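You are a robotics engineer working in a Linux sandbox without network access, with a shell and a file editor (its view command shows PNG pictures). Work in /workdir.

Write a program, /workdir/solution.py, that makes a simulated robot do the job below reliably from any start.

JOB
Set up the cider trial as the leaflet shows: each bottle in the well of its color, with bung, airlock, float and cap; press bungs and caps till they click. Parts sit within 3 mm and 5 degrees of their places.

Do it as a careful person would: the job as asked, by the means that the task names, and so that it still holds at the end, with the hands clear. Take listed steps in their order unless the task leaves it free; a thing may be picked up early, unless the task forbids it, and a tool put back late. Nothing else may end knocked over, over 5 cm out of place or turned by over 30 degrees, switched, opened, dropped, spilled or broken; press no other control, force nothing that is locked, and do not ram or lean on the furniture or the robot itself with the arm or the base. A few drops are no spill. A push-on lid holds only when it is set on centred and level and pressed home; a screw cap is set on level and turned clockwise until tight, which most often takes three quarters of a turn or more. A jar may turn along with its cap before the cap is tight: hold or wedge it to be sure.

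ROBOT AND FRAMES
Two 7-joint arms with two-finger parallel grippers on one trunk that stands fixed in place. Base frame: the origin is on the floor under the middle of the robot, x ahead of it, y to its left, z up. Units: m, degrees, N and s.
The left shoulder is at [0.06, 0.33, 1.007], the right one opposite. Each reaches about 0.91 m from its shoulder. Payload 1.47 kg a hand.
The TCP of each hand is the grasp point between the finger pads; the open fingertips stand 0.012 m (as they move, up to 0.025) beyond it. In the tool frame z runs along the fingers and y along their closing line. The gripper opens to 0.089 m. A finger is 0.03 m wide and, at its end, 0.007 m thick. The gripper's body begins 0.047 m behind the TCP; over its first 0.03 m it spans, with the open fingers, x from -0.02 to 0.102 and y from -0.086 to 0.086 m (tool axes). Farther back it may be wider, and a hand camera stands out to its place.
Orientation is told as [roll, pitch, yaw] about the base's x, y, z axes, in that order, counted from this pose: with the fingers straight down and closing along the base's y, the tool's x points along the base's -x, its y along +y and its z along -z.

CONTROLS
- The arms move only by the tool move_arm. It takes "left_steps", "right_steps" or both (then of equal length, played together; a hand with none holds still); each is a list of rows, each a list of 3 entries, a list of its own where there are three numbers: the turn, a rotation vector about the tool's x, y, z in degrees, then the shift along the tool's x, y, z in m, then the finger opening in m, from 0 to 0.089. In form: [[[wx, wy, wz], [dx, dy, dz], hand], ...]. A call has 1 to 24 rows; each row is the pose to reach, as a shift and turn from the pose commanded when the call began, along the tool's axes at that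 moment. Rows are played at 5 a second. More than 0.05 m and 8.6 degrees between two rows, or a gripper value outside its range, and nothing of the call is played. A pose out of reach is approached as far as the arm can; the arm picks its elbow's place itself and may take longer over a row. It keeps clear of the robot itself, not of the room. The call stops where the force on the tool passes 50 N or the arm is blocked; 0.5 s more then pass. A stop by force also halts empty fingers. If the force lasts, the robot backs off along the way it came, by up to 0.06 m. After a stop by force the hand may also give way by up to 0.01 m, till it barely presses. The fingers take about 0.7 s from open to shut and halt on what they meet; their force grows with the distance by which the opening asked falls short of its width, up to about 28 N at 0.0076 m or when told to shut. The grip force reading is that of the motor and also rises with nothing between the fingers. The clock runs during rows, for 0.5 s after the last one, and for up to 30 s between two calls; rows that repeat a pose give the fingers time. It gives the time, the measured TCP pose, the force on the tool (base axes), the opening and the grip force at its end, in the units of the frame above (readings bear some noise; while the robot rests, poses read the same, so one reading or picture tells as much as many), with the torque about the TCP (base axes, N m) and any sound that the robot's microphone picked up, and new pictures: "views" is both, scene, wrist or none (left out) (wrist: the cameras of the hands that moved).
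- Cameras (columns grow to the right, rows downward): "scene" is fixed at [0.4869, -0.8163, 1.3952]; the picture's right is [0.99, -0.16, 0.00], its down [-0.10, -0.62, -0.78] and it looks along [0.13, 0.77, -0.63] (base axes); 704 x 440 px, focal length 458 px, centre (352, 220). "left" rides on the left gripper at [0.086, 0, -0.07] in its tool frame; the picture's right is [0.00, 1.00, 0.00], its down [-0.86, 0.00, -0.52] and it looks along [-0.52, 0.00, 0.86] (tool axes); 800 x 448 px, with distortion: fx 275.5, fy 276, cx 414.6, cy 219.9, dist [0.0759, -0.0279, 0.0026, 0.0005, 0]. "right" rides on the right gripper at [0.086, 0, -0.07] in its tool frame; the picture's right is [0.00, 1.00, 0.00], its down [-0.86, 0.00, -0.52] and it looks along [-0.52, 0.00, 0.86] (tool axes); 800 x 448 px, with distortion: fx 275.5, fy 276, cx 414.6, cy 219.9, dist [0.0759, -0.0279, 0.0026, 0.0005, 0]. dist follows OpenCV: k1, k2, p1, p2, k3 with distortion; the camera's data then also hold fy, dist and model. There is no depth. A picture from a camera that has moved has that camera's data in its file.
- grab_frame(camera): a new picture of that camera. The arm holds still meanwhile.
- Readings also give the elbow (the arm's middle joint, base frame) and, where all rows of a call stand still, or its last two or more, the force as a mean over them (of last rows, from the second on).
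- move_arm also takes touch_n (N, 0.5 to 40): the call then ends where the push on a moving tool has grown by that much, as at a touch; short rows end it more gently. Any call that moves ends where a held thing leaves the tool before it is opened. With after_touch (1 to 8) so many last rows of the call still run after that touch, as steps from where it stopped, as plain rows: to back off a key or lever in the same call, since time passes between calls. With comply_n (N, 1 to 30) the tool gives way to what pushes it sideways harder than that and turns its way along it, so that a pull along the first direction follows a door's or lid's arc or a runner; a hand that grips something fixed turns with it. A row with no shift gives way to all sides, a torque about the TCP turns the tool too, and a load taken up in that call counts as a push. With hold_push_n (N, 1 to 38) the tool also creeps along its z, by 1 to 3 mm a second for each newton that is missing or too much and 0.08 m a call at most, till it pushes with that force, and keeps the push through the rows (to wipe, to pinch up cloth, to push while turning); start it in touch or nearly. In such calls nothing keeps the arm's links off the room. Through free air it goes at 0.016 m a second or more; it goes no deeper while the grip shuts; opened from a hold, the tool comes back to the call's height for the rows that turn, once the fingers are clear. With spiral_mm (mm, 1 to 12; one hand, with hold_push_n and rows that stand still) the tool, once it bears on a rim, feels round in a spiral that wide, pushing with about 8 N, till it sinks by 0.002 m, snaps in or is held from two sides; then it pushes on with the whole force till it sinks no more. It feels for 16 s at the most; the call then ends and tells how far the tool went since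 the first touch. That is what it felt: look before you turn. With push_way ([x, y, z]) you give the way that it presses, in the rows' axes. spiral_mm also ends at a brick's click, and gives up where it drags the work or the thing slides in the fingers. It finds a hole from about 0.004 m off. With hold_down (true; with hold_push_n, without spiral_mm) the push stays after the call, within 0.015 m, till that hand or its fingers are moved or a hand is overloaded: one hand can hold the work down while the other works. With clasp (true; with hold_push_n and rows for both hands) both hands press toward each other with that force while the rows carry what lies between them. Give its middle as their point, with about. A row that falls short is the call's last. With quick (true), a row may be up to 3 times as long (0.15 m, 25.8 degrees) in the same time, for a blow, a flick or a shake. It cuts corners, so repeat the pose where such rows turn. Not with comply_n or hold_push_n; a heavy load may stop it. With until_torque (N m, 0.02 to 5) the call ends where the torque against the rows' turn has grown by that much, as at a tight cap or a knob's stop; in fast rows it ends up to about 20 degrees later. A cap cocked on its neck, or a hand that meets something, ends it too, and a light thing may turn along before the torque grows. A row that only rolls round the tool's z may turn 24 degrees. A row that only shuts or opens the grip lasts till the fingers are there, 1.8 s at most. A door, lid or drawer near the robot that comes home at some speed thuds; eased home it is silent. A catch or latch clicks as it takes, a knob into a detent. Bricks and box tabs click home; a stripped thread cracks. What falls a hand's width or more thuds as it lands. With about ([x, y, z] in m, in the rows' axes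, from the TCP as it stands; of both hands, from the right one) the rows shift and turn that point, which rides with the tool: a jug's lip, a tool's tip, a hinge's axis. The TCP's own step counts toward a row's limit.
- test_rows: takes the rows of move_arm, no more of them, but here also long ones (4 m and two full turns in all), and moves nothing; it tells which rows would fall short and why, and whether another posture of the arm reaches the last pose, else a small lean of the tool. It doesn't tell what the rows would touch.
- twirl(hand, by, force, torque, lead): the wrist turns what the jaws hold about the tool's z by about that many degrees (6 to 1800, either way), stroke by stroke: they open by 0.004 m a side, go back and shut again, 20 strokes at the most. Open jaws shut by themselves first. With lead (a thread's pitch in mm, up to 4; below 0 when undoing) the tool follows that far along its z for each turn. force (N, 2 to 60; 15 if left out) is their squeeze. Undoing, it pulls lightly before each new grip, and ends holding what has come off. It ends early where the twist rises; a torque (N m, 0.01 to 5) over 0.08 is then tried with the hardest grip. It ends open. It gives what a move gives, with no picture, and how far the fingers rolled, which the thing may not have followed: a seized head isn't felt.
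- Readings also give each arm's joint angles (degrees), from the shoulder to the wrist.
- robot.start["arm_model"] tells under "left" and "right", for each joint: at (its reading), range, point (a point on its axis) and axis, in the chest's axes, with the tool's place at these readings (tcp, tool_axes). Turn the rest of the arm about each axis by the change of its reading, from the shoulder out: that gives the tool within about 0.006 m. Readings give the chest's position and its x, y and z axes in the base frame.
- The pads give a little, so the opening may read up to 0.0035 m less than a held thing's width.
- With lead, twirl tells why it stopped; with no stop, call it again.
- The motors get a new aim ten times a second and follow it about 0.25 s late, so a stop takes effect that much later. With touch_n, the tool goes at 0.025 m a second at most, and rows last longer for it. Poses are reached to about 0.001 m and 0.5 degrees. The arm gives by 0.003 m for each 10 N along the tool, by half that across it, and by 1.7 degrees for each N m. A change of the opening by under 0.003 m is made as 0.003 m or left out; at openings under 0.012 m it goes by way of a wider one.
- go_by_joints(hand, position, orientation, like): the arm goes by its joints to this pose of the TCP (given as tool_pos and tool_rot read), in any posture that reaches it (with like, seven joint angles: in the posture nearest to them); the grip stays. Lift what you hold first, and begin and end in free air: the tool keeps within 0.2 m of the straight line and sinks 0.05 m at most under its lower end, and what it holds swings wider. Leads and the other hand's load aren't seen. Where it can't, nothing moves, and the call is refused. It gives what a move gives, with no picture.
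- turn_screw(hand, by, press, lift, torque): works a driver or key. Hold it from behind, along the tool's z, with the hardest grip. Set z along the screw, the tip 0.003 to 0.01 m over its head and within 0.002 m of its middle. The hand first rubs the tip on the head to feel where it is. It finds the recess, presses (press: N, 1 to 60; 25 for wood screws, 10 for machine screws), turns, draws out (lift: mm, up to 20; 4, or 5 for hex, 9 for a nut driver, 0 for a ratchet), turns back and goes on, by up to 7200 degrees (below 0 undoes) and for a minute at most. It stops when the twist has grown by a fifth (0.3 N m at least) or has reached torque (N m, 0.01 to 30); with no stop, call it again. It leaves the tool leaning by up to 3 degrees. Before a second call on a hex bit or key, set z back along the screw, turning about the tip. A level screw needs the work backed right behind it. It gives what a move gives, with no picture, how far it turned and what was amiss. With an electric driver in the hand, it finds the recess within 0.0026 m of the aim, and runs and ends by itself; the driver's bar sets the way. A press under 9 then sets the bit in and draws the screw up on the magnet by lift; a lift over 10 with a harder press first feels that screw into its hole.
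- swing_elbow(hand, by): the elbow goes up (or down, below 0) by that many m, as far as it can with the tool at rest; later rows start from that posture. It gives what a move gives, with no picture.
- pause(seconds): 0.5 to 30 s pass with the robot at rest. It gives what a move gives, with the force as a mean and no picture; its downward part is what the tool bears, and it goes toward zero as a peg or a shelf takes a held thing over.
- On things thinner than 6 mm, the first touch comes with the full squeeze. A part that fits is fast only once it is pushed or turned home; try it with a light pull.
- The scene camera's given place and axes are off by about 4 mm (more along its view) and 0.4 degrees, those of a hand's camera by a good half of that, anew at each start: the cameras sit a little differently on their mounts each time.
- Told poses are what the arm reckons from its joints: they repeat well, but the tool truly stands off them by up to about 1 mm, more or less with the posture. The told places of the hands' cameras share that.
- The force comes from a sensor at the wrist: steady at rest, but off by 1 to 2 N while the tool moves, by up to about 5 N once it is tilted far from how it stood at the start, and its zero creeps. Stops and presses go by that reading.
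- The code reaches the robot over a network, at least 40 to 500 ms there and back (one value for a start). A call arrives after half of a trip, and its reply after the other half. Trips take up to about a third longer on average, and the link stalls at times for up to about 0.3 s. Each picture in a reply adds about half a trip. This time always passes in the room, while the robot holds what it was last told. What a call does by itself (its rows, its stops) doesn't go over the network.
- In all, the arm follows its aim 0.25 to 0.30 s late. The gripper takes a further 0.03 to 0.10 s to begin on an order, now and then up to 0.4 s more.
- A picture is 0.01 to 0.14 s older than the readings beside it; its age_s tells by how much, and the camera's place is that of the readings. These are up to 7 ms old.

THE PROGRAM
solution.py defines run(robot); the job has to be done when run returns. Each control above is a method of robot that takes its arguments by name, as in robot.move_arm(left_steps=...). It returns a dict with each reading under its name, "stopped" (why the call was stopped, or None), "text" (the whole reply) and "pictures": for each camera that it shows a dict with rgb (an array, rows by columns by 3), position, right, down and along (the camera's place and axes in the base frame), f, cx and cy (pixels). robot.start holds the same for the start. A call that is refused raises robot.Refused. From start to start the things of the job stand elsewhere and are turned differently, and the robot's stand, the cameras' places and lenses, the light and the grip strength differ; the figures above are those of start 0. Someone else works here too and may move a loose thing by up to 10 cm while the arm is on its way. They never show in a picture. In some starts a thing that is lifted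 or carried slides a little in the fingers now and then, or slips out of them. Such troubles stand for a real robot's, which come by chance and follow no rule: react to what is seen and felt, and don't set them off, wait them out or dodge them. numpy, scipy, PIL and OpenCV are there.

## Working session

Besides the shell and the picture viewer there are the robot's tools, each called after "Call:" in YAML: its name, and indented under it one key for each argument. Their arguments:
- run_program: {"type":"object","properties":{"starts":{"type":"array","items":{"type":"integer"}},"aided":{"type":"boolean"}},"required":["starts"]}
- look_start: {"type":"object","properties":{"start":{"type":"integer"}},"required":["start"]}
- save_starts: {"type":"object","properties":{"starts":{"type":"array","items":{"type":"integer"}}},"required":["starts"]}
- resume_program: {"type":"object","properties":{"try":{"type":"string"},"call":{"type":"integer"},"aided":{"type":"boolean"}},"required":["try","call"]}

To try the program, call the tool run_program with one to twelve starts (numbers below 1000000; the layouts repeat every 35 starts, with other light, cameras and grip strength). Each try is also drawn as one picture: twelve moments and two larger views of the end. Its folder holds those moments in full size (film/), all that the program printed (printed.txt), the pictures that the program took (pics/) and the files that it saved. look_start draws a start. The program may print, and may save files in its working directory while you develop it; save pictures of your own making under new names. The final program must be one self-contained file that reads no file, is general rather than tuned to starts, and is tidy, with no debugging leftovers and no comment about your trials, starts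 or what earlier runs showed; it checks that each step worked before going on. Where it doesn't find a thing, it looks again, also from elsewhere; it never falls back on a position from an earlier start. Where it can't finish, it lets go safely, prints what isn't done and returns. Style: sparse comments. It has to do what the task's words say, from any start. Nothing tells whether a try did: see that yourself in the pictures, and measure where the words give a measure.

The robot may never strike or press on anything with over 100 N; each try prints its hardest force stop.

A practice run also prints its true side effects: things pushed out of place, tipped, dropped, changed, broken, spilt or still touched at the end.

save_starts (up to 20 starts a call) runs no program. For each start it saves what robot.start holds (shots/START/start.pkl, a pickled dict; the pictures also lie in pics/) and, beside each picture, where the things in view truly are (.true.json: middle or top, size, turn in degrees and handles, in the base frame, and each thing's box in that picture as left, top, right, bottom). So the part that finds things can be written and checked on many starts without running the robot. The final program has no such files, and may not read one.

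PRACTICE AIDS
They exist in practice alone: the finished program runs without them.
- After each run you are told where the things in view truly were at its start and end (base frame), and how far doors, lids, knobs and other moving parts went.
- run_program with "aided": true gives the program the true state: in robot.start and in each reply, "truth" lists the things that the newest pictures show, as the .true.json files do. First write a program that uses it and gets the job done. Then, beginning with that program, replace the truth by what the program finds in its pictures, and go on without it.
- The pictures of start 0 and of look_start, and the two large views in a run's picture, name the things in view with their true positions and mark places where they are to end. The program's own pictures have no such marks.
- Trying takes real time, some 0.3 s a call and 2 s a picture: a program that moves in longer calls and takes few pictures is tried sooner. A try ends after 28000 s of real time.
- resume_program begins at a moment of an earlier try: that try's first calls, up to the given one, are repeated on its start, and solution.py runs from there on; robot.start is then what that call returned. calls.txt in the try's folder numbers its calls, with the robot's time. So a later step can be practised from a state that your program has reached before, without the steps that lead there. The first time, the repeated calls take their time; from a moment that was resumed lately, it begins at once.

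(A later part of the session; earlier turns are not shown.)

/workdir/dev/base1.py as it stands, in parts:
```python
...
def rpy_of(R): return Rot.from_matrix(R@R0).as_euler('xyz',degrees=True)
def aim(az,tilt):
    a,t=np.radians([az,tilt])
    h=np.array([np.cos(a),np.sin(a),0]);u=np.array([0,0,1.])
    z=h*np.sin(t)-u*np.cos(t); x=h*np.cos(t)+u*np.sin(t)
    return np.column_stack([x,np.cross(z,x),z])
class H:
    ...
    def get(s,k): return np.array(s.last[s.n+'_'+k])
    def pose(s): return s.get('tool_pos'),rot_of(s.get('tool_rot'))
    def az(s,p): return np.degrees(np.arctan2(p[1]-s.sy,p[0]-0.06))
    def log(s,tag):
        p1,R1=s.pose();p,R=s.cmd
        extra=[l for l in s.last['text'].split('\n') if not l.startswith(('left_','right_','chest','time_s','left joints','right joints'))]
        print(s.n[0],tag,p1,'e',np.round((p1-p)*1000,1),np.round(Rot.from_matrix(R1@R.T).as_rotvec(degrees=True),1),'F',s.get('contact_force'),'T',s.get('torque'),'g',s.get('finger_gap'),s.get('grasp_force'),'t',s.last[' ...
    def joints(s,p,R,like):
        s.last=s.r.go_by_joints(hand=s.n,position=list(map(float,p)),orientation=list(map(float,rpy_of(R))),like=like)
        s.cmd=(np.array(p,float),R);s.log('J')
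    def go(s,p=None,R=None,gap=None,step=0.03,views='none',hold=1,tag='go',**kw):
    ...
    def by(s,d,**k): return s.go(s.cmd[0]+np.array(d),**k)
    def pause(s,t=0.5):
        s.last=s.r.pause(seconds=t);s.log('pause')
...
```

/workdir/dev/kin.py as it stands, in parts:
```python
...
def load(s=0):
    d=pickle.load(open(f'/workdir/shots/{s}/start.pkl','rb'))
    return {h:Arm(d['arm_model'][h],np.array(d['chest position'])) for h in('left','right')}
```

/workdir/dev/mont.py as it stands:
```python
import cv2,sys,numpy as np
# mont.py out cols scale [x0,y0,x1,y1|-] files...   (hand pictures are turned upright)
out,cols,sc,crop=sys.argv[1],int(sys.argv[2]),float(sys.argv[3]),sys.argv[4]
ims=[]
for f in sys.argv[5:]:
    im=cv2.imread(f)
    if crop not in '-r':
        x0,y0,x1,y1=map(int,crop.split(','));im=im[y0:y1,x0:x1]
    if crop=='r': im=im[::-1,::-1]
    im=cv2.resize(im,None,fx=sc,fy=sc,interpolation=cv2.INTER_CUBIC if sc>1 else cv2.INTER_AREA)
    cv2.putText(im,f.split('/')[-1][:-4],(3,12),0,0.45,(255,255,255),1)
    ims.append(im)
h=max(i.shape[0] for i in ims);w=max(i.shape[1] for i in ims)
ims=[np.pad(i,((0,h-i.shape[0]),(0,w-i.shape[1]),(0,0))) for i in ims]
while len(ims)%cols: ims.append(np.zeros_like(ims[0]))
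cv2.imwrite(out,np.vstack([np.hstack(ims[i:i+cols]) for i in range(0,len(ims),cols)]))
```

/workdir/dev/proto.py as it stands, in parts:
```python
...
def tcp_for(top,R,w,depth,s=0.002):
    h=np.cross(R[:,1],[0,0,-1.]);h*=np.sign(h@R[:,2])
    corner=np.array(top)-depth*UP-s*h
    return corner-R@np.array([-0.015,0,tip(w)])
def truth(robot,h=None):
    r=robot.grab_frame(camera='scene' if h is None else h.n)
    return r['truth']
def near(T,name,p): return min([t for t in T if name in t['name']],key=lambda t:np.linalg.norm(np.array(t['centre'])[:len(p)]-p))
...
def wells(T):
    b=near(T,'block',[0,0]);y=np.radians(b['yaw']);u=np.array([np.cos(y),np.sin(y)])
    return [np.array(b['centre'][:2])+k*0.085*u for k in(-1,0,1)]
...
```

View /workdir/pics/t.png

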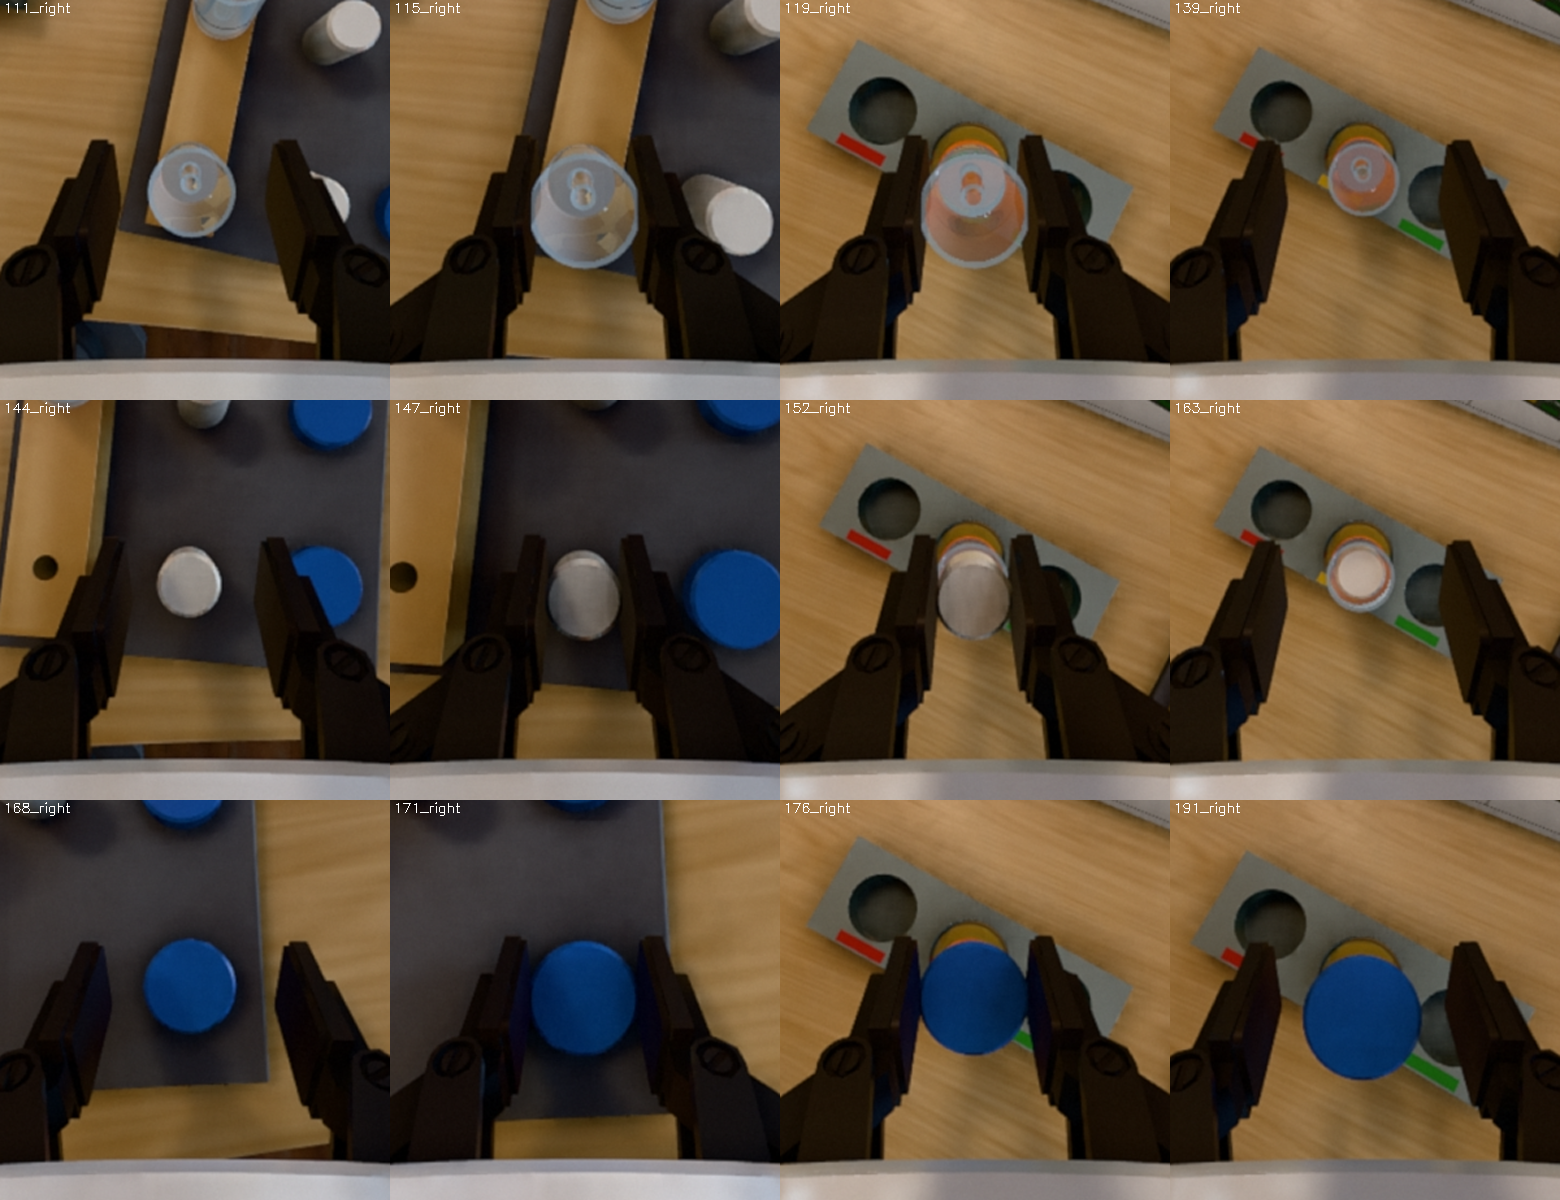

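```bash
cd /workdir/dev
cat base1.py proto.py - > ../solution.py <<'E'
def run(robot):
    L,Rr=H(robot,'left'),H(robot,'right')
    Rr.joints([0.6,-0.45,1.05],aim(0,30),[0,0,0,130,0,0,0])
    L.joints([0.62,0.33,1.02],aim(0,30),[0,0,0,130,0,0,0])
    L.go(gap=0.,hold=2)
    T=robot.start['truth'];W=wells(T)
    for xy,tilt in ((0.5*(W[0]+W[1]),35),(0.5*(W[2]+W[1]),42)):
        R=aim(L.az(xy),tilt);p=tcp_for([*xy,0.775],R,0.0,0.0,0.0)
        print('r',np.hypot(p[0]-.06,p[1]-.33),p)
        L.go([*p[:2],1.0],R);L.go(p+[0,0,0.004])
        for f in (5,25,32,38):
            L.go(hold=14,hold_push_n=f,push_way=(R.T@-UP).tolist(),tag='hp%d'%f)
        print(L.last['text'][-300:])
        L.cmd=L.pose();L.go(gap=0.);L.by([0,0,0.05]);L.pause()
        L.go([*p[:2],1.0]);
        L.last=robot.go_by_joints(hand='left',position=L.pose()[0].tolist(),orientation=rpy_of(L.pose()[1]).tolist(),like=L.get('joint angles').tolist());L.cmd=L.pose();L.log('resync');L.by([0,0,0.01])
        L.go([*p[:2],1.0],R);L.go(p+[0,0,0.004])
        L.by([0,0,-0.06],step=0.004,touch_n=36,tag='touch');L.by([0,0,0.05]);L.go([*p[:2],1.0],R)
E
```

```text
(no output)
```

Call:
run_program:
  starts: [27]
  aided: true

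```text
start 27: the program ran to its end; ended at 80 s after 37 calls; force stops 0; side effects: none; picture: runs/010_start27/film.png
truly, at the start (base frame, m): soapstone block middle [0.787, -0.014, 0.757], turned -95.0 degrees; red label bottle middle [0.697, 0.349, 0.815], turned -100.0 degrees; airlock middle [0.585, -0.304, 0.789], turned -88.0 degrees; airlock float middle [0.588, -0.369, 0.769], turned -88.0 degrees; yellow label bottle middle [0.786, 0.334, 0.815], turned -100.0 degrees; airlock middle [0.675, -0.301, 0.789], turned -88.0 degrees; airlock float middle [0.677, -0.366, 0.769], turned -88.0 degrees; green label bottle middle [0.608, 0.365, 0.815], turned -100.0 degrees; airlock middle [0.765, -0.298, 0.789], turned -88.0 degrees; airlock float middle [0.767, -0.363, 0.769], turned -88.0 degrees; rubber bung middle [0.592, 0.272, 0.762], turned -100.0 degrees; dust cap middle [0.59, -0.435, 0.754], turned -88.0 degrees; rubber bung middle [0.68, 0.256, 0.762], turned -100.0 degrees; dust cap middle [0.68, -0.432, 0.754], turned -88.0 degrees; rubber bung middle [0.769, 0.24, 0.762], turned -100.0 degrees; dust cap middle [0.77, -0.429, 0.754], turned -88.0 degrees
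truly, at the end (base frame, m): soapstone block middle [0.787, -0.014, 0.757], turned -95.0 degrees; red label bottle middle [0.697, 0.349, 0.815], turned -100.0 degrees; airlock middle [0.585, -0.304, 0.789], turned -88.0 degrees; airlock float middle [0.588, -0.369, 0.769], turned -88.0 degrees; yellow label bottle middle [0.786, 0.334, 0.815], turned -100.0 degrees; airlock middle [0.675, -0.301, 0.789], turned -88.0 degrees; airlock float middle [0.677, -0.366, 0.769], turned -88.0 degrees; green label bottle middle [0.608, 0.365, 0.815], turned -100.0 degrees; airlock middle [0.765, -0.298, 0.789], turned -88.0 degrees; airlock float middle [0.767, -0.363, 0.769], turned -88.0 degrees; rubber bung middle [0.592, 0.272, 0.762], turned -100.0 degrees; dust cap middle [0.59, -0.435, 0.754], turned -88.0 degrees; rubber bung middle [0.68, 0.256, 0.762], turned -100.0 degrees; dust cap middle [0.68, -0.432, 0.754], turned -88.0 degrees; rubber bung middle [0.769, 0.24, 0.762], turned -100.0 degrees; dust cap middle [0.77, -0.429, 0.754], turned -88.0 degrees
   5.2] T [ 0.05  0.08 -0.01] g 0.0 23.0 t 52.7
l hp25 [ 0.7812 -0.0556  0.803 ] e [ 1.5 -1.3 -0.1] [-0.6 -0.9 -0.1] F [-12.4   7.4  24.7] T [0.07 0.25 0.  ] g 0.0 22.2 t 56.3
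l hp32 [ 0.7821 -0.0558  0.803 ] e [ 0.9 -0.2  0. ] [-0.2 -0.4 -0.1] F [-16.3   9.3  32.2] T [ 0.09  0.36 -0.03] g 0.0 22.9 t 59.9
l hp38 [ 0.7833 -0.0566  0.8028] e [ 1.2 -0.8 -0.2] [-0.2 -0.4  0.1] F [ 0.6 -0.6  0.9] T [0.1  0.09 0.03] g 0.0 22.5 t 64.0 stops so far: 1 stopped in row 15 (left hand): the arm was blocked; the commanded pose is now the measured one
0.3443, 1.3042]
left joints allow a turn about the tool's z of: [210.0, -210.0]
chest position: [-0.0, 0.0001, 1.0071]
chest axes: [[1.0, -0.0001, 0.0], [0.0001, 1.0, 0.0], [0.0, 0.0, 1.0]]
stops so far: 1
stopped in row 15 (left hand): the arm was blocked; the commanded pose is now the measured one
l go [ 0.7838 -0.0565  0.803 ] e [0.5 0.1 0.2] [-0.  -0.1 -0. ] F [ 0.4 -0.5  2.6] T [ 0.01  0.   -0.01] g 0.0 22.3 t 65.0 stops so far: 1
l go [ 0.7834 -0.0567  0.852 ] e [ 0.1 -0.1 -0.8] [0. 0. 0.] F [ 0.2 -0.2  0.4] T [0.05 0.05 0.01] g 0.0 22.9 t 66.2 stops so far: 1
l pause [ 0.7837 -0.0563  0.8516] e [ 0.4  0.3 -1.2] [0. 0. 0.] F [ 0.2 -0.2  0.1] T [0.04 0.03 0.01] g 0.0 23.4 t 67.3 stops so far: 1
l go [ 0.7793 -0.0541  0.9991] e [ 0.5 -0.2 -0.9] [0. 0. 0.] F [ 0.2 -0.1  0.2] T [0.03 0.02 0.  ] g 0.0 22.7 t 69.1 stops so far: 1
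l resync [ 0.7793 -0.0542  0.9991] e [0. 0. 0.] [0. 0. 0.] F [ 0.1 -0.2  0. ] T [0.03 0.   0.  ] g 0.0 22.7 t 69.9 stops so far: 1
l go [ 0.7793 -0.0538  1.0089] e [ 0.   0.4 -0.2] [0. 0. 0.] F [0.2 0.1 0.4] T [ 0.02  0.04 -0.01] g 0.0 22.5 t 70.9 stops so far: 1
l go [ 0.7787 -0.0532  0.9996] e [-0.1  0.7 -0.4] [ 0.1  0.1 -0.1] F [0.  0.  0.2] T [0.02 0.01 0.  ] g 0.0 22.3 t 71.9 stops so far: 1
l go [ 0.779  -0.054   0.8069] e [ 0.2 -0.1 -0.2] [ 0.1  0.1 -0.1] F [ 0.  -0.1  0.1] T [0.03 0.01 0.01] g 0.0 22.5 t 74.1 stops so far: 1
l touch [ 0.7827 -0.0559  0.8031] e [ 3.9 -2.  56. ] [-0.9 -1.6 -0.2] F [0.4 0.1 2.5] T [0.01 0.02 0.01] g 0.0 22.7 t 77.0 stops so far: 1 stopped in row 12 (left hand): the force on the tool changed by as much as was asked; the commanded pose now lies on the row's line, as far along as the tool got
l go [ 0.7821 -0.0555  0.8516] e [-0.6  0.4 -1.5] [ 0.   0.1 -0. ] F [0.3 0.  0.5] T [ 0.03  0.06 -0.01] g 0.0 22.5 t 78.2 stops so far: 1
l go [ 0.7793 -0.0543  0.9991] e [ 0.5 -0.4 -0.9] [-0.1  0.2 -0.2] F [0.2 0.1 0.5] T [0.02 0.07 0.  ] g 0.0 23.1 t 80.2 stops so far: 1
```

```bash
cd /workdir; D=$(ls -d runs/*/ | tail -1); cut -c1-300 $D/printed.txt | sed 's/ T \[[^]]*\]//' | head -24; python3 -c "
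import pickle
for s in range(12):
  d=pickle.load(open(f'shots/{s}/start.pkl','rb'))
  for h in ('left','right'):
    p=d['pictures'][h];print(s,h,p['f'],p['cx'],p['cy'],p['dist'],p['rgb'].shape,p['rgb'][440,400], end=' | ')
  print()" | cut -c1-230 | head -5; python3 dev/mont.py pics/t.png 4 0.5 - shots/{0,1,2,3,4,5,6,7}/pics/000_{left,right}.png
```

```text
r J [ 0.6    -0.4502  1.0501] e [ 0.  -0.2  0.1] [-0.1 -0.1 -0.1] F [ 0.2 -0.3  0.2] g 0.0889 0.1 t 4.3
l J [0.6198 0.3302 1.0194] e [-0.2  0.2 -0.6] [-0.1 -0.   0.1] F [ 0.2 -0.3  0.7] g 0.0889 0.0 t 7.9
l go [0.6199 0.3301 1.0199] e [-0.1  0.1 -0.1] [ 0.  -0.1  0.1] F [ 0.1 -0.3  0.5] g 0.0 22.2 t 9.7
r 0.7888971670300501 [0.78920033 0.0289591  0.80347516]
l go [0.7891 0.0285 0.9996] e [-0.1 -0.5 -0.4] [0.2 0.2 0.1] F [ 0.1 -0.1  0.4] g 0.0 23.2 t 12.9
l go [0.7895 0.0288 0.8074] e [ 0.3 -0.2 -0.1] [0.1 0.1 0.1] F [-0.1 -0.2  0.4] g 0.0 22.5 t 15.1
l hp5 [0.7901 0.0289 0.8034] e [ 0.9 -0.1 -4.1] [-0.  -0.3  0.1] F [0.  0.1 5. ] g 0.0 22.4 t 18.7
l hp25 [0.7907 0.0282 0.8034] e [ 0.6 -0.7  0. ] [-0.3 -0.5 -0.1] F [-12.5   5.6  24.8] g 0.0 21.4 t 22.3
l hp32 [0.7915 0.0279 0.8036] e [ 0.8 -0.3  0.2] [-0.1 -0.2  0. ] F [-16.7   7.4  32. ] g 0.0 21.9 t 25.9
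l hp38 [0.7916 0.0278 0.8035] e [ 0.1 -0.1 -0.1] [-0.2 -0.4  0. ] F [-19.    8.6  37.8] g 0.0 22.0 t 29.4
sp_force: 0.0
right_joint angles: [3.3, -5.9, -17.2, 120.8, 9.0, 35.8, -20.0]
right_elbow: [0.0811, -0.3443, 1.3042]
left joints allow a turn about the tool's z of: [210.0, -210.0]
chest position: [-0.0013, 0.0001, 1.0071]
chest axes: [[1.0, 0.0, 0.0014], [0.0, 1.0, -0.0002], [-0.0014, 0.0002, 1.0]]
l go [0.7916 0.0278 0.8035] e [0. 0. 0.] [0. 0. 0.] F [-18.9   8.8  37.8] g 0.0 21.7 t 30.4
l go [0.7899 0.0288 0.8152] e [ -1.7   1.  -38.3] [0.7 1.5 0.1] F [-0.1  0.2  0.9] g 0.0 23.0 t 31.6
l pause [0.7902 0.0285 0.816 ] e [ -1.4   0.7 -37.5] [0.7 1.4 0.1] F [0.2 0.  0.6] g 0.0 22.3 t 32.7
l go [0.7916 0.0282 0.9626] e [  2.4  -0.8 -37.4] [0.7 1.4 0.1] F [-0.1  0.1  0.4] g 0.0 22.9 t 34.7
l resync [0.7916 0.0282 0.9622] e [0. 0. 0.] [0. 0. 0.] F [ 0.  -0.1  0.2] g 0.0 23.0 t 35.5
l go [0.7915 0.0284 0.9726] e [-0.1  0.2  0.4] [0. 0. 0.] F [ 0.  -0.1  0.4] g 0.0 23.1 t 36.5
l go [0.7895 0.0291 1.0009] e [0.3 0.1 0.9] [0.1 0.1 0.1] F [ 0.  -0.2  0.2] g 0.0 22.8 t 37.6
l go [0.7889 0.029  0.8073] e [-0.3  0.  -0.2] [0.1 0.1 0.1] F [0.  0.4 0.5] g 0.0 22.2 t 40.0
0 left 275.5 414.6 219.9 [ 0.0759 -0.0279  0.0026  0.0005  0.    ] (448, 800, 3) [145 133 117] | 0 right 275.5 414.6 219.9 [ 0.0759 -0.0279  0.0026  0.0005  0.    ] (448, 800, 3) [135  96  40] | 
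1 left 275.5 414.6 219.9 [ 0.0759 -0.0279  0.0026  0.0005  0.    ] (448, 800, 3) [167 166 168] | 1 right 275.5 414.6 219.9 [ 0.0759 -0.0279  0.0026  0.0005  0.    ] (448, 800, 3) [47 44 36] | 
2 left 275.5 414.6 219.9 [ 0.0759 -0.0279  0.0026  0.0005  0.    ] (448, 800, 3) [150 149 142] | 2 right 275.5 414.6 219.9 [ 0.0759 -0.0279  0.0026  0.0005  0.    ] (448, 800, 3) [ 98 100  93] | 
3 left 275.5 414.6 219.9 [ 0.0759 -0.0279  0.0026  0.0005  0.    ] (448, 800, 3) [146 139 136] | 3 right 275.5 414.6 219.9 [ 0.0759 -0.0279  0.0026  0.0005  0.    ] (448, 800, 3) [87 85 83] | 
4 left 275.5 414.6 219.9 [ 0.0759 -0.0279  0.0026  0.0005  0.    ] (448, 800, 3) [111  94  80] | 4 right 275.5 414.6 219.9 [ 0.0759 -0.0279  0.0026  0.0005  0.    ] (448, 800, 3) [94 86 69] | 
```

View /workdir/pics/t.png

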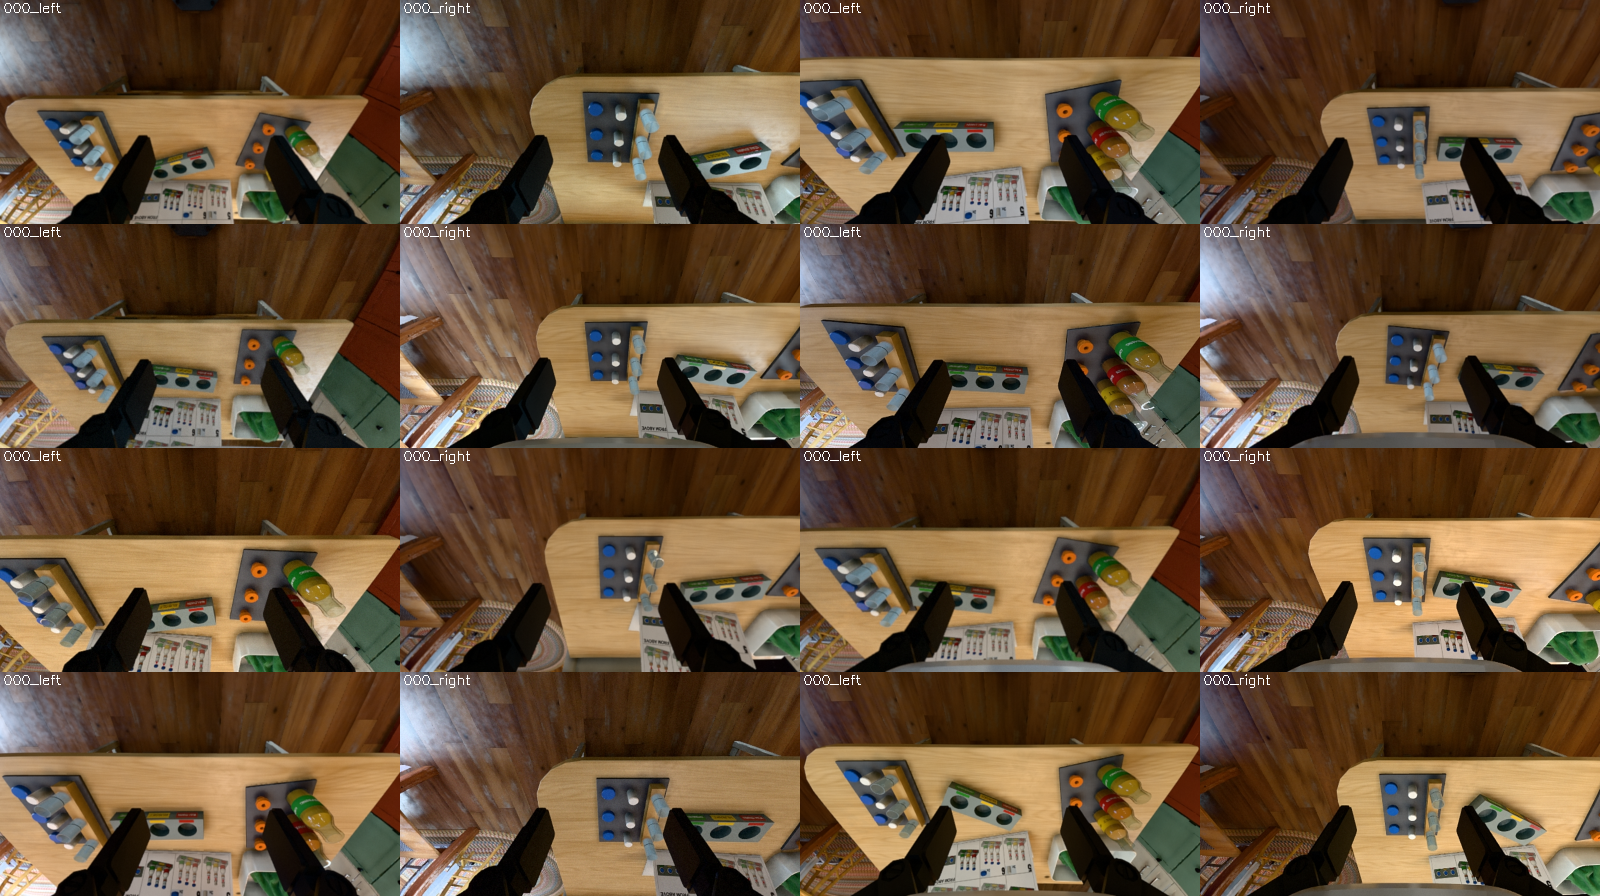

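```bash
cd /workdir; grep -n grab runs/009_start3/calls.txt | cut -d: -f2 | awk '{printf "%s(%s) ",$1,$2}'; cd dev; cat base1.py proto.py - > ../solution.py <<'E'
def run(robot):
    L,Rr=H(robot,'left'),H(robot,'right')
    r=robot.pause(seconds=0.5);L.last=Rr.last=r
    h=L if L.get('grasp_force')>10 else Rr
    h.cmd=h.pose();h.gap=0.;g=float(h.get('finger_gap'));z=h.cmd[0][2]
    name,down={0.0337:('green label',0.016),0.0347:('bung',0.014),0.0354:('bung',0.014),0.032:('airlock',0.02),0.0258:('float',0.016),0.0388:('cap',0.016)}[g]
    T=truth(robot,h);p0=h.cmd[0].copy()
    if name=='cap': p0[2]+=0.008
    if name=='float': p0[2]+=0.004
    a=np.radians(h.az(p0));u=np.array([np.cos(a),np.sin(a),0]);v=np.cross(UP,u)
    h.log=lambda t:0
    for d in (0,1,2,3,4):
      for nm,w in (('+u',u),('-u',-u),('+v',v),('-v',-v))[:4 if d else 1]:
        h.go(p0+w*d/1000);f0=h.get('contact_force');t0=near(h.last['truth'],name,p0)
        h.by([0,0,-down],step=0.0015)
        t=near(h.last['truth'],name,p0)
        print(name,d,nm,'from',t0['centre'],t0['tilt'],'to',t['centre'],t['tilt'],'sank %.1f'%(1000*(p0[2]-h.pose()[0][2])),'F',(h.get('contact_force')-f0).round(1),h.last['stopped'])
        h.go(p0+w*d/1000,step=0.008)
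E
```

```text
5(10.8) 8(14.4) 10(16.2) 13(22.4) 28(44.8) 32(51.4) 35(54.9) 39(62.4) 60(92.0) 84(126.9) 86(130.5) 89(134.6) 92(138.2) 96(144.9) 112(166.5) 116(173.3) 119(176.8) 123(183.8) 133(197.6) 137(205.0) 140(208.5) 144(216.5) 157(242.5) 
```

Call:
resume_program:
  try: "009_start3"
  call: 13
  aided: true

```text
start 3: the program ran to its end; ended at 121 s after 53 calls; force stops 0; side effects: trial bottle2 is still touched; picture: runs/011_start3/film.png
truly, at the start (base frame, m): soapstone block middle [0.742, -0.037, 0.757], turned -95.0 degrees; red label bottle middle [0.681, 0.352, 0.815], turned -83.0 degrees; airlock middle [0.596, -0.28, 0.789], turned -96.0 degrees; airlock float middle [0.589, -0.345, 0.769], turned -96.0 degrees; yellow label bottle middle [0.77, 0.364, 0.815], turned -83.0 degrees; airlock middle [0.686, -0.29, 0.789], turned -96.0 degrees; airlock float middle [0.678, -0.355, 0.769], turned -96.0 degrees; green label bottle middle [0.592, 0.34, 0.815], turned -83.0 degrees; airlock middle [0.775, -0.3, 0.789], turned -96.0 degrees; airlock float middle [0.768, -0.365, 0.769], turned -96.0 degrees; rubber bung middle [0.604, 0.246, 0.762], turned -83.0 degrees; dust cap middle [0.582, -0.41, 0.754], turned -96.0 degrees; rubber bung middle [0.694, 0.258, 0.762], turned -83.0 degrees; dust cap middle [0.671, -0.42, 0.754], turned -96.0 degrees; rubber bung middle [0.783, 0.27, 0.762], turned -83.0 degrees; dust cap middle [0.76, -0.43, 0.754], turned -96.0 degrees
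truly, at the end (base frame, m): soapstone block middle [0.742, -0.037, 0.757], turned -95.0 degrees; red label bottle middle [0.681, 0.352, 0.815], turned -83.0 degrees; airlock middle [0.596, -0.28, 0.789], turned -96.0 degrees; airlock float middle [0.589, -0.345, 0.769], turned -96.0 degrees; yellow label bottle middle [0.77, 0.364, 0.815], turned -83.0 degrees; airlock middle [0.686, -0.29, 0.789], turned -96.0 degrees; airlock float middle [0.678, -0.355, 0.769], turned -96.0 degrees; green label bottle middle [0.738, -0.039, 0.848], turned -110.0 degrees; airlock middle [0.775, -0.3, 0.789], turned -96.0 degrees; airlock float middle [0.768, -0.365, 0.769], turned -96.0 degrees; rubber bung middle [0.604, 0.246, 0.762], turned -83.0 degrees; dust cap middle [0.582, -0.41, 0.754], turned -96.0 degrees; rubber bung middle [0.694, 0.258, 0.762], turned -83.0 degrees; dust cap middle [0.671, -0.42, 0.754], turned -96.0 degrees; rubber bung middle [0.783, 0.27, 0.762], turned -83.0 degrees; dust cap middle [0.76, -0.43, 0.754], turned -96.0 degrees
green label 0 +u from [0.742, -0.037, 0.848] 0 to [0.742, -0.036, 0.832] 0 sank 15.9 F [0.  0.2 0.1] None
green label 1 +u from [0.743, -0.038, 0.848] 0 to [0.743, -0.037, 0.831] 1 sank 16.5 F [ 0.   0.2 -0.1] None
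green label 1 -u from [0.741, -0.036, 0.848] 1 to [0.741, -0.036, 0.832] 0 sank 15.6 F [-0.3 -0.2  0.1] None
green label 1 +v from [0.742, -0.036, 0.847] 0 to [0.742, -0.036, 0.831] 0 sank 16.7 F [-0.1  0.1  0.3] None
green label 1 -v from [0.741, -0.038, 0.847] 0 to [0.741, -0.038, 0.831] 0 sank 16.3 F [-0.3  0.2  0. ] None
green label 2 +u from [0.743, -0.038, 0.847] 0 to [0.743, -0.038, 0.831] 1 sank 16.6 F [-0.3  0.3  0. ] None
green label 2 -u from [0.74, -0.036, 0.847] 1 to [0.741, -0.036, 0.831] 1 sank 16.7 F [-0.2  0.5  0.1] None
green label 2 +v from [0.744, -0.035, 0.847] 1 to [0.743, -0.036, 0.831] 1 sank 16.5 F [-0.3 -0.5  0.5] None
green label 2 -v from [0.741, -0.039, 0.847] 0 to [0.741, -0.038, 0.831] 0 sank 16.5 F [0.2 1.2 0.3] None
green label 3 +u from [0.745, -0.039, 0.847] 0 to [0.743, -0.038, 0.831] 1 sank 16.8 F [-0.2  0.2  0. ] None
green label 3 -u from [0.738, -0.035, 0.847] 1 to [0.739, -0.035, 0.842] 2 sank 6.3 F [ 1.6  0.3 11.1] None
green label 3 +v from [0.741, -0.033, 0.847] 2 to [0.741, -0.034, 0.842] 3 sank 5.9 F [-0.2 -0.7 10.9] None
green label 3 -v from [0.738, -0.038, 0.847] 2 to [0.739, -0.039, 0.841] 3 sank 7.0 F [ 0.8  0.7 10.1] None
green label 4 +u from [0.743, -0.038, 0.848] 2 to [0.743, -0.037, 0.831] 2 sank 16.8 F [-0.1  0.3  0. ] None
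green label 4 -u from [0.736, -0.034, 0.848] 2 to [0.737, -0.034, 0.841] 3 sank 6.9 F [ 0.7  0.1 11.2] None
green label 4 +v from [0.742, -0.033, 0.848] 2 to [0.742, -0.033, 0.842] 3 sank 5.9 F [-0.3 -0.1 11.4] None
green label 4 -v from [0.738, -0.039, 0.848] 2 to [0.739, -0.039, 0.841] 3 sank 6.7 F [ 1.4  0.7 10.2] None
```

Call:
resume_program:
  try: "009_start3"
  call: 39
  aided: true

```text
start 3: the program ran to its end; ended at 153 s after 53 calls; force stops 0; side effects: trial bung0 is still touched; picture: runs/012_start3/film.png
truly, at the start (base frame, m): soapstone block middle [0.742, -0.037, 0.757], turned -95.0 degrees; red label bottle middle [0.681, 0.352, 0.815], turned -83.0 degrees; airlock middle [0.596, -0.28, 0.789], turned -96.0 degrees; airlock float middle [0.589, -0.345, 0.769], turned -96.0 degrees; yellow label bottle middle [0.77, 0.364, 0.815], turned -83.0 degrees; airlock middle [0.686, -0.29, 0.789], turned -96.0 degrees; airlock float middle [0.678, -0.355, 0.769], turned -96.0 degrees; green label bottle middle [0.592, 0.34, 0.815], turned -83.0 degrees; airlock middle [0.775, -0.3, 0.789], turned -96.0 degrees; airlock float middle [0.768, -0.365, 0.769], turned -96.0 degrees; rubber bung middle [0.604, 0.246, 0.762], turned -83.0 degrees; dust cap middle [0.582, -0.41, 0.754], turned -96.0 degrees; rubber bung middle [0.694, 0.258, 0.762], turned -83.0 degrees; dust cap middle [0.671, -0.42, 0.754], turned -96.0 degrees; rubber bung middle [0.783, 0.27, 0.762], turned -83.0 degrees; dust cap middle [0.76, -0.43, 0.754], turned -96.0 degrees
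truly, at the end (base frame, m): soapstone block middle [0.742, -0.037, 0.757], turned -95.0 degrees; red label bottle middle [0.681, 0.352, 0.815], turned -83.0 degrees; airlock middle [0.596, -0.28, 0.789], turned -96.0 degrees; airlock float middle [0.589, -0.345, 0.769], turned -96.0 degrees; yellow label bottle middle [0.77, 0.364, 0.815], turned -83.0 degrees; airlock middle [0.686, -0.29, 0.789], turned -96.0 degrees; airlock float middle [0.678, -0.355, 0.769], turned -96.0 degrees; green label bottle middle [0.741, -0.038, 0.816], turned -109.0 degrees; airlock middle [0.775, -0.3, 0.789], turned -96.0 degrees; airlock float middle [0.768, -0.365, 0.769], turned -96.0 degrees; rubber bung middle [0.74, -0.04, 0.902], turned -103.0 degrees; dust cap middle [0.582, -0.41, 0.754], turned -96.0 degrees; rubber bung middle [0.694, 0.258, 0.762], turned -83.0 degrees; dust cap middle [0.671, -0.42, 0.754], turned -96.0 degrees; rubber bung middle [0.783, 0.27, 0.762], turned -83.0 degrees; dust cap middle [0.76, -0.43, 0.754], turned -96.0 degrees
bung 0 +u from [0.742, -0.037, 0.902] 0 to [0.743, -0.037, 0.893] 1 sank 8.9 F [-1.6  0.9  5.1] None
bung 1 +u from [0.743, -0.037, 0.902] 0 to [0.743, -0.038, 0.893] 1 sank 9.1 F [-1.6  0.9  5.6] None
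bung 1 -u from [0.741, -0.036, 0.902] 0 to [0.742, -0.037, 0.893] 1 sank 9.1 F [-1.3  1.   4.9] None
bung 1 +v from [0.743, -0.036, 0.902] 0 to [0.743, -0.037, 0.893] 1 sank 9.3 F [-2.2  0.3  5.4] None
bung 1 -v from [0.742, -0.038, 0.902] 0 to [0.742, -0.038, 0.893] 0 sank 9.2 F [-1.5  0.9  5.4] None
bung 2 +u from [0.744, -0.038, 0.902] 0 to [0.744, -0.038, 0.893] 0 sank 9.0 F [-1.4  0.4  5.5] None
bung 2 -u from [0.741, -0.036, 0.902] 0 to [0.741, -0.036, 0.893] 0 sank 9.2 F [ 0.6 -0.2  5. ] None
bung 2 +v from [0.743, -0.035, 0.902] 0 to [0.743, -0.036, 0.893] 1 sank 9.4 F [-1.  -1.   5.3] None
bung 2 -v from [0.741, -0.038, 0.902] 0 to [0.742, -0.039, 0.893] 0 sank 9.1 F [-0.8  1.6  5.4] None
bung 3 +u from [0.744, -0.038, 0.902] 0 to [0.745, -0.039, 0.893] 0 sank 9.1 F [-1.9  0.7  5.7] None
bung 3 -u from [0.739, -0.035, 0.902] 0 to [0.741, -0.036, 0.898] 0 sank 3.9 F [-3.1  1.5  9.9] None
bung 3 +v from [0.743, -0.035, 0.902] 0 to [0.744, -0.034, 0.898] 0 sank 4.0 F [-2.7  1.3 10. ] None
bung 3 -v from [0.741, -0.039, 0.902] 0 to [0.742, -0.039, 0.893] 0 sank 8.9 F [-1.   1.7  5.5] None
bung 4 +u from [0.745, -0.039, 0.902] 0 to [0.747, -0.039, 0.898] 0 sank 4.1 F [-1.2  1.2 10. ] None
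bung 4 -u from [0.738, -0.035, 0.902] 0 to [0.739, -0.035, 0.898] 0 sank 4.1 F [-2.6  1.3  9.9] None
bung 4 +v from [0.744, -0.033, 0.902] 0 to [0.745, -0.033, 0.898] 0 sank 4.0 F [-2.3  2.1  9.8] None
bung 4 -v from [0.741, -0.04, 0.902] 1 to [0.741, -0.04, 0.893] 0 sank 9.4 F [0.1 1.5 5.6] None
```

Call:
resume_program:
  try: "009_start3"
  call: 96
  aided: true

```text
start 3: the program ran to its end; ended at 255 s after 53 calls; force stops 0; side effects: trial lock0 is still touched; picture: runs/013_start3/film.png
truly, at the start (base frame, m): soapstone block middle [0.742, -0.037, 0.757], turned -95.0 degrees; red label bottle middle [0.681, 0.352, 0.815], turned -83.0 degrees; airlock middle [0.596, -0.28, 0.789], turned -96.0 degrees; airlock float middle [0.589, -0.345, 0.769], turned -96.0 degrees; yellow label bottle middle [0.77, 0.364, 0.815], turned -83.0 degrees; airlock middle [0.686, -0.29, 0.789], turned -96.0 degrees; airlock float middle [0.678, -0.355, 0.769], turned -96.0 degrees; green label bottle middle [0.592, 0.34, 0.815], turned -83.0 degrees; airlock middle [0.775, -0.3, 0.789], turned -96.0 degrees; airlock float middle [0.768, -0.365, 0.769], turned -96.0 degrees; rubber bung middle [0.604, 0.246, 0.762], turned -83.0 degrees; dust cap middle [0.582, -0.41, 0.754], turned -96.0 degrees; rubber bung middle [0.694, 0.258, 0.762], turned -83.0 degrees; dust cap middle [0.671, -0.42, 0.754], turned -96.0 degrees; rubber bung middle [0.783, 0.27, 0.762], turned -83.0 degrees; dust cap middle [0.76, -0.43, 0.754], turned -96.0 degrees
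truly, at the end (base frame, m): soapstone block middle [0.742, -0.037, 0.757], turned -95.0 degrees; red label bottle middle [0.681, 0.352, 0.815], turned -83.0 degrees; airlock middle [0.745, -0.041, 0.94], turned -80.0 degrees; airlock float middle [0.589, -0.345, 0.769], turned -96.0 degrees; yellow label bottle middle [0.77, 0.364, 0.815], turned -83.0 degrees; airlock middle [0.686, -0.29, 0.789], turned -96.0 degrees; airlock float middle [0.678, -0.355, 0.769], turned -96.0 degrees; green label bottle middle [0.742, -0.037, 0.816], turned -112.0 degrees; airlock middle [0.775, -0.3, 0.789], turned -96.0 degrees; airlock float middle [0.768, -0.365, 0.769], turned -96.0 degrees; rubber bung middle [0.742, -0.037, 0.882], turned -105.0 degrees; dust cap middle [0.582, -0.41, 0.754], turned -96.0 degrees; rubber bung middle [0.694, 0.258, 0.762], turned -83.0 degrees; dust cap middle [0.671, -0.42, 0.754], turned -96.0 degrees; rubber bung middle [0.783, 0.27, 0.762], turned -83.0 degrees; dust cap middle [0.76, -0.43, 0.754], turned -96.0 degrees
airlock 0 +u from [0.743, -0.037, 0.94] 0 to [0.743, -0.038, 0.92] 0 sank 19.9 F [-0.4  0.   0.4] None
airlock 1 +u from [0.744, -0.038, 0.94] 0 to [0.743, -0.037, 0.92] 0 sank 19.6 F [-0.9  0.1  0.2] None
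airlock 1 -u from [0.742, -0.038, 0.94] 0 to [0.742, -0.038, 0.919] 0 sank 20.4 F [0.1 0.5 0.1] None
airlock 1 +v from [0.743, -0.037, 0.94] 0 to [0.743, -0.037, 0.92] 0 sank 19.8 F [-0.1  0.1  0.1] None
airlock 1 -v from [0.743, -0.038, 0.94] 0 to [0.743, -0.038, 0.921] 0 sank 19.1 F [-1.1  0.   2. ] None
airlock 2 +u from [0.745, -0.037, 0.94] 0 to [0.744, -0.037, 0.92] 0 sank 19.8 F [-1.2 -0.2  0.8] None
airlock 2 -u from [0.741, -0.038, 0.94] 0 to [0.741, -0.038, 0.92] 0 sank 20.3 F [ 0.4  0.3 -0.4] None
airlock 2 +v from [0.742, -0.036, 0.94] 0 to [0.742, -0.037, 0.919] 0 sank 20.5 F [ 0.1 -0.5  0.4] None
airlock 2 -v from [0.744, -0.039, 0.94] 0 to [0.744, -0.039, 0.921] 0 sank 18.8 F [-0.6  0.4 -0.3] None
airlock 3 +u from [0.746, -0.037, 0.939] 0 to [0.748, -0.036, 0.936] 1 sank 4.1 F [-2.5 -1.1 14.7] None
airlock 3 -u from [0.74, -0.039, 0.94] 0 to [0.741, -0.038, 0.92] 0 sank 20.2 F [0.7 0.6 0.6] None
airlock 3 +v from [0.742, -0.035, 0.94] 0 to [0.742, -0.035, 0.919] 0 sank 20.2 F [ 0.  -0.7 -0.3] None
airlock 3 -v from [0.744, -0.041, 0.94] 0 to [0.745, -0.04, 0.936] 1 sank 4.0 F [-2.8 -1.3 14.9] None
airlock 4 +u from [0.747, -0.036, 0.939] 0 to [0.748, -0.035, 0.936] 1 sank 4.1 F [-2.6 -0.9 14.8] None
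airlock 4 -u from [0.739, -0.039, 0.939] 0 to [0.74, -0.039, 0.919] 0 sank 20.5 F [0.6 0.6 0. ] None
airlock 4 +v from [0.741, -0.034, 0.94] 0 to [0.742, -0.034, 0.92] 0 sank 19.5 F [ 0.  -1.  -0.6] None
airlock 4 -v from [0.745, -0.042, 0.939] 0 to [0.747, -0.041, 0.936] 1 sank 4.1 F [-3.  -1.4 15.1] None
```

Call:
resume_program:
  try: "009_start3"
  call: 123
  aided: true

```text
start 3: the program ran to its end; ended at 280 s after 53 calls; force stops 0; side effects: trial float0 is still touched; picture: runs/014_start3/film.png
truly, at the start (base frame, m): soapstone block middle [0.742, -0.037, 0.757], turned -95.0 degrees; red label bottle middle [0.681, 0.352, 0.815], turned -83.0 degrees; airlock middle [0.596, -0.28, 0.789], turned -96.0 degrees; airlock float middle [0.589, -0.345, 0.769], turned -96.0 degrees; yellow label bottle middle [0.77, 0.364, 0.815], turned -83.0 degrees; airlock middle [0.686, -0.29, 0.789], turned -96.0 degrees; airlock float middle [0.678, -0.355, 0.769], turned -96.0 degrees; green label bottle middle [0.592, 0.34, 0.815], turned -83.0 degrees; airlock middle [0.775, -0.3, 0.789], turned -96.0 degrees; airlock float middle [0.768, -0.365, 0.769], turned -96.0 degrees; rubber bung middle [0.604, 0.246, 0.762], turned -83.0 degrees; dust cap middle [0.582, -0.41, 0.754], turned -96.0 degrees; rubber bung middle [0.694, 0.258, 0.762], turned -83.0 degrees; dust cap middle [0.671, -0.42, 0.754], turned -96.0 degrees; rubber bung middle [0.783, 0.27, 0.762], turned -83.0 degrees; dust cap middle [0.76, -0.43, 0.754], turned -96.0 degrees
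truly, at the end (base frame, m): soapstone block middle [0.742, -0.037, 0.757], turned -95.0 degrees; red label bottle middle [0.681, 0.352, 0.815], turned -83.0 degrees; airlock middle [0.743, -0.037, 0.912], turned -80.0 degrees; airlock float middle [0.745, -0.042, 0.978], turned -73.0 degrees; yellow label bottle middle [0.77, 0.364, 0.815], turned -83.0 degrees; airlock middle [0.686, -0.29, 0.789], turned -96.0 degrees; airlock float middle [0.678, -0.355, 0.769], turned -96.0 degrees; green label bottle middle [0.742, -0.037, 0.816], turned -111.0 degrees; airlock middle [0.775, -0.3, 0.789], turned -96.0 degrees; airlock float middle [0.768, -0.365, 0.769], turned -96.0 degrees; rubber bung middle [0.742, -0.037, 0.882], turned -104.0 degrees; dust cap middle [0.582, -0.41, 0.754], turned -96.0 degrees; rubber bung middle [0.694, 0.258, 0.762], turned -83.0 degrees; dust cap middle [0.671, -0.42, 0.754], turned -96.0 degrees; rubber bung middle [0.783, 0.27, 0.762], turned -83.0 degrees; dust cap middle [0.76, -0.43, 0.754], turned -96.0 degrees
float 0 +u from [0.743, -0.038, 0.978] 0 to [0.743, -0.038, 0.962] 0 sank 15.6 F [ 0.  -0.1  0.4] None
float 1 +u from [0.745, -0.038, 0.978] 0 to [0.745, -0.037, 0.962] 0 sank 15.7 F [0.2 0.1 0. ] None
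float 1 -u from [0.743, -0.038, 0.978] 0 to [0.742, -0.038, 0.962] 0 sank 15.8 F [0. 0. 0.] None
float 1 +v from [0.743, -0.037, 0.978] 0 to [0.743, -0.037, 0.961] 0 sank 16.1 F [-0.1  0.1  0.1] None
float 1 -v from [0.744, -0.039, 0.978] 0 to [0.744, -0.039, 0.962] 0 sank 15.9 F [ 0.  -0.2  0. ] None
float 2 +u from [0.745, -0.037, 0.978] 0 to [0.745, -0.037, 0.962] 0 sank 15.8 F [0.1 0.1 0.3] None
float 2 -u from [0.742, -0.039, 0.978] 0 to [0.741, -0.039, 0.962] 0 sank 16.0 F [-0.1  0.1  0.1] None
float 2 +v from [0.743, -0.036, 0.978] 0 to [0.743, -0.037, 0.962] 0 sank 16.0 F [0.1 0.2 0.2] None
float 2 -v from [0.744, -0.04, 0.978] 0 to [0.744, -0.04, 0.962] 0 sank 15.4 F [0.1 0.2 0.1] None
float 3 +u from [0.746, -0.037, 0.978] 0 to [0.748, -0.036, 0.972] 1 sank 5.9 F [0.2 0.  8.8] None
float 3 -u from [0.74, -0.039, 0.978] 0 to [0.741, -0.039, 0.972] 0 sank 5.2 F [-1.9 -1.  10.1] None
float 3 +v from [0.742, -0.036, 0.978] 0 to [0.742, -0.036, 0.962] 0 sank 15.2 F [0.  0.1 0.1] None
float 3 -v from [0.745, -0.041, 0.978] 0 to [0.746, -0.041, 0.972] 1 sank 5.6 F [-1.  -1.   9.4] None
float 4 +u from [0.747, -0.037, 0.978] 0 to [0.748, -0.036, 0.972] 1 sank 5.7 F [-0.1 -0.4  9.3] None
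float 4 -u from [0.74, -0.04, 0.979] 0 to [0.74, -0.039, 0.972] 0 sank 5.2 F [-2.1 -1.1 10.1] None
float 4 +v from [0.742, -0.034, 0.978] 0 to [0.742, -0.034, 0.972] 1 sank 5.5 F [-1.1 -0.1  9.6] None
float 4 -v from [0.745, -0.042, 0.978] 0 to [0.746, -0.042, 0.972] 0 sank 5.7 F [-1.3 -0.7  9.3] None
```

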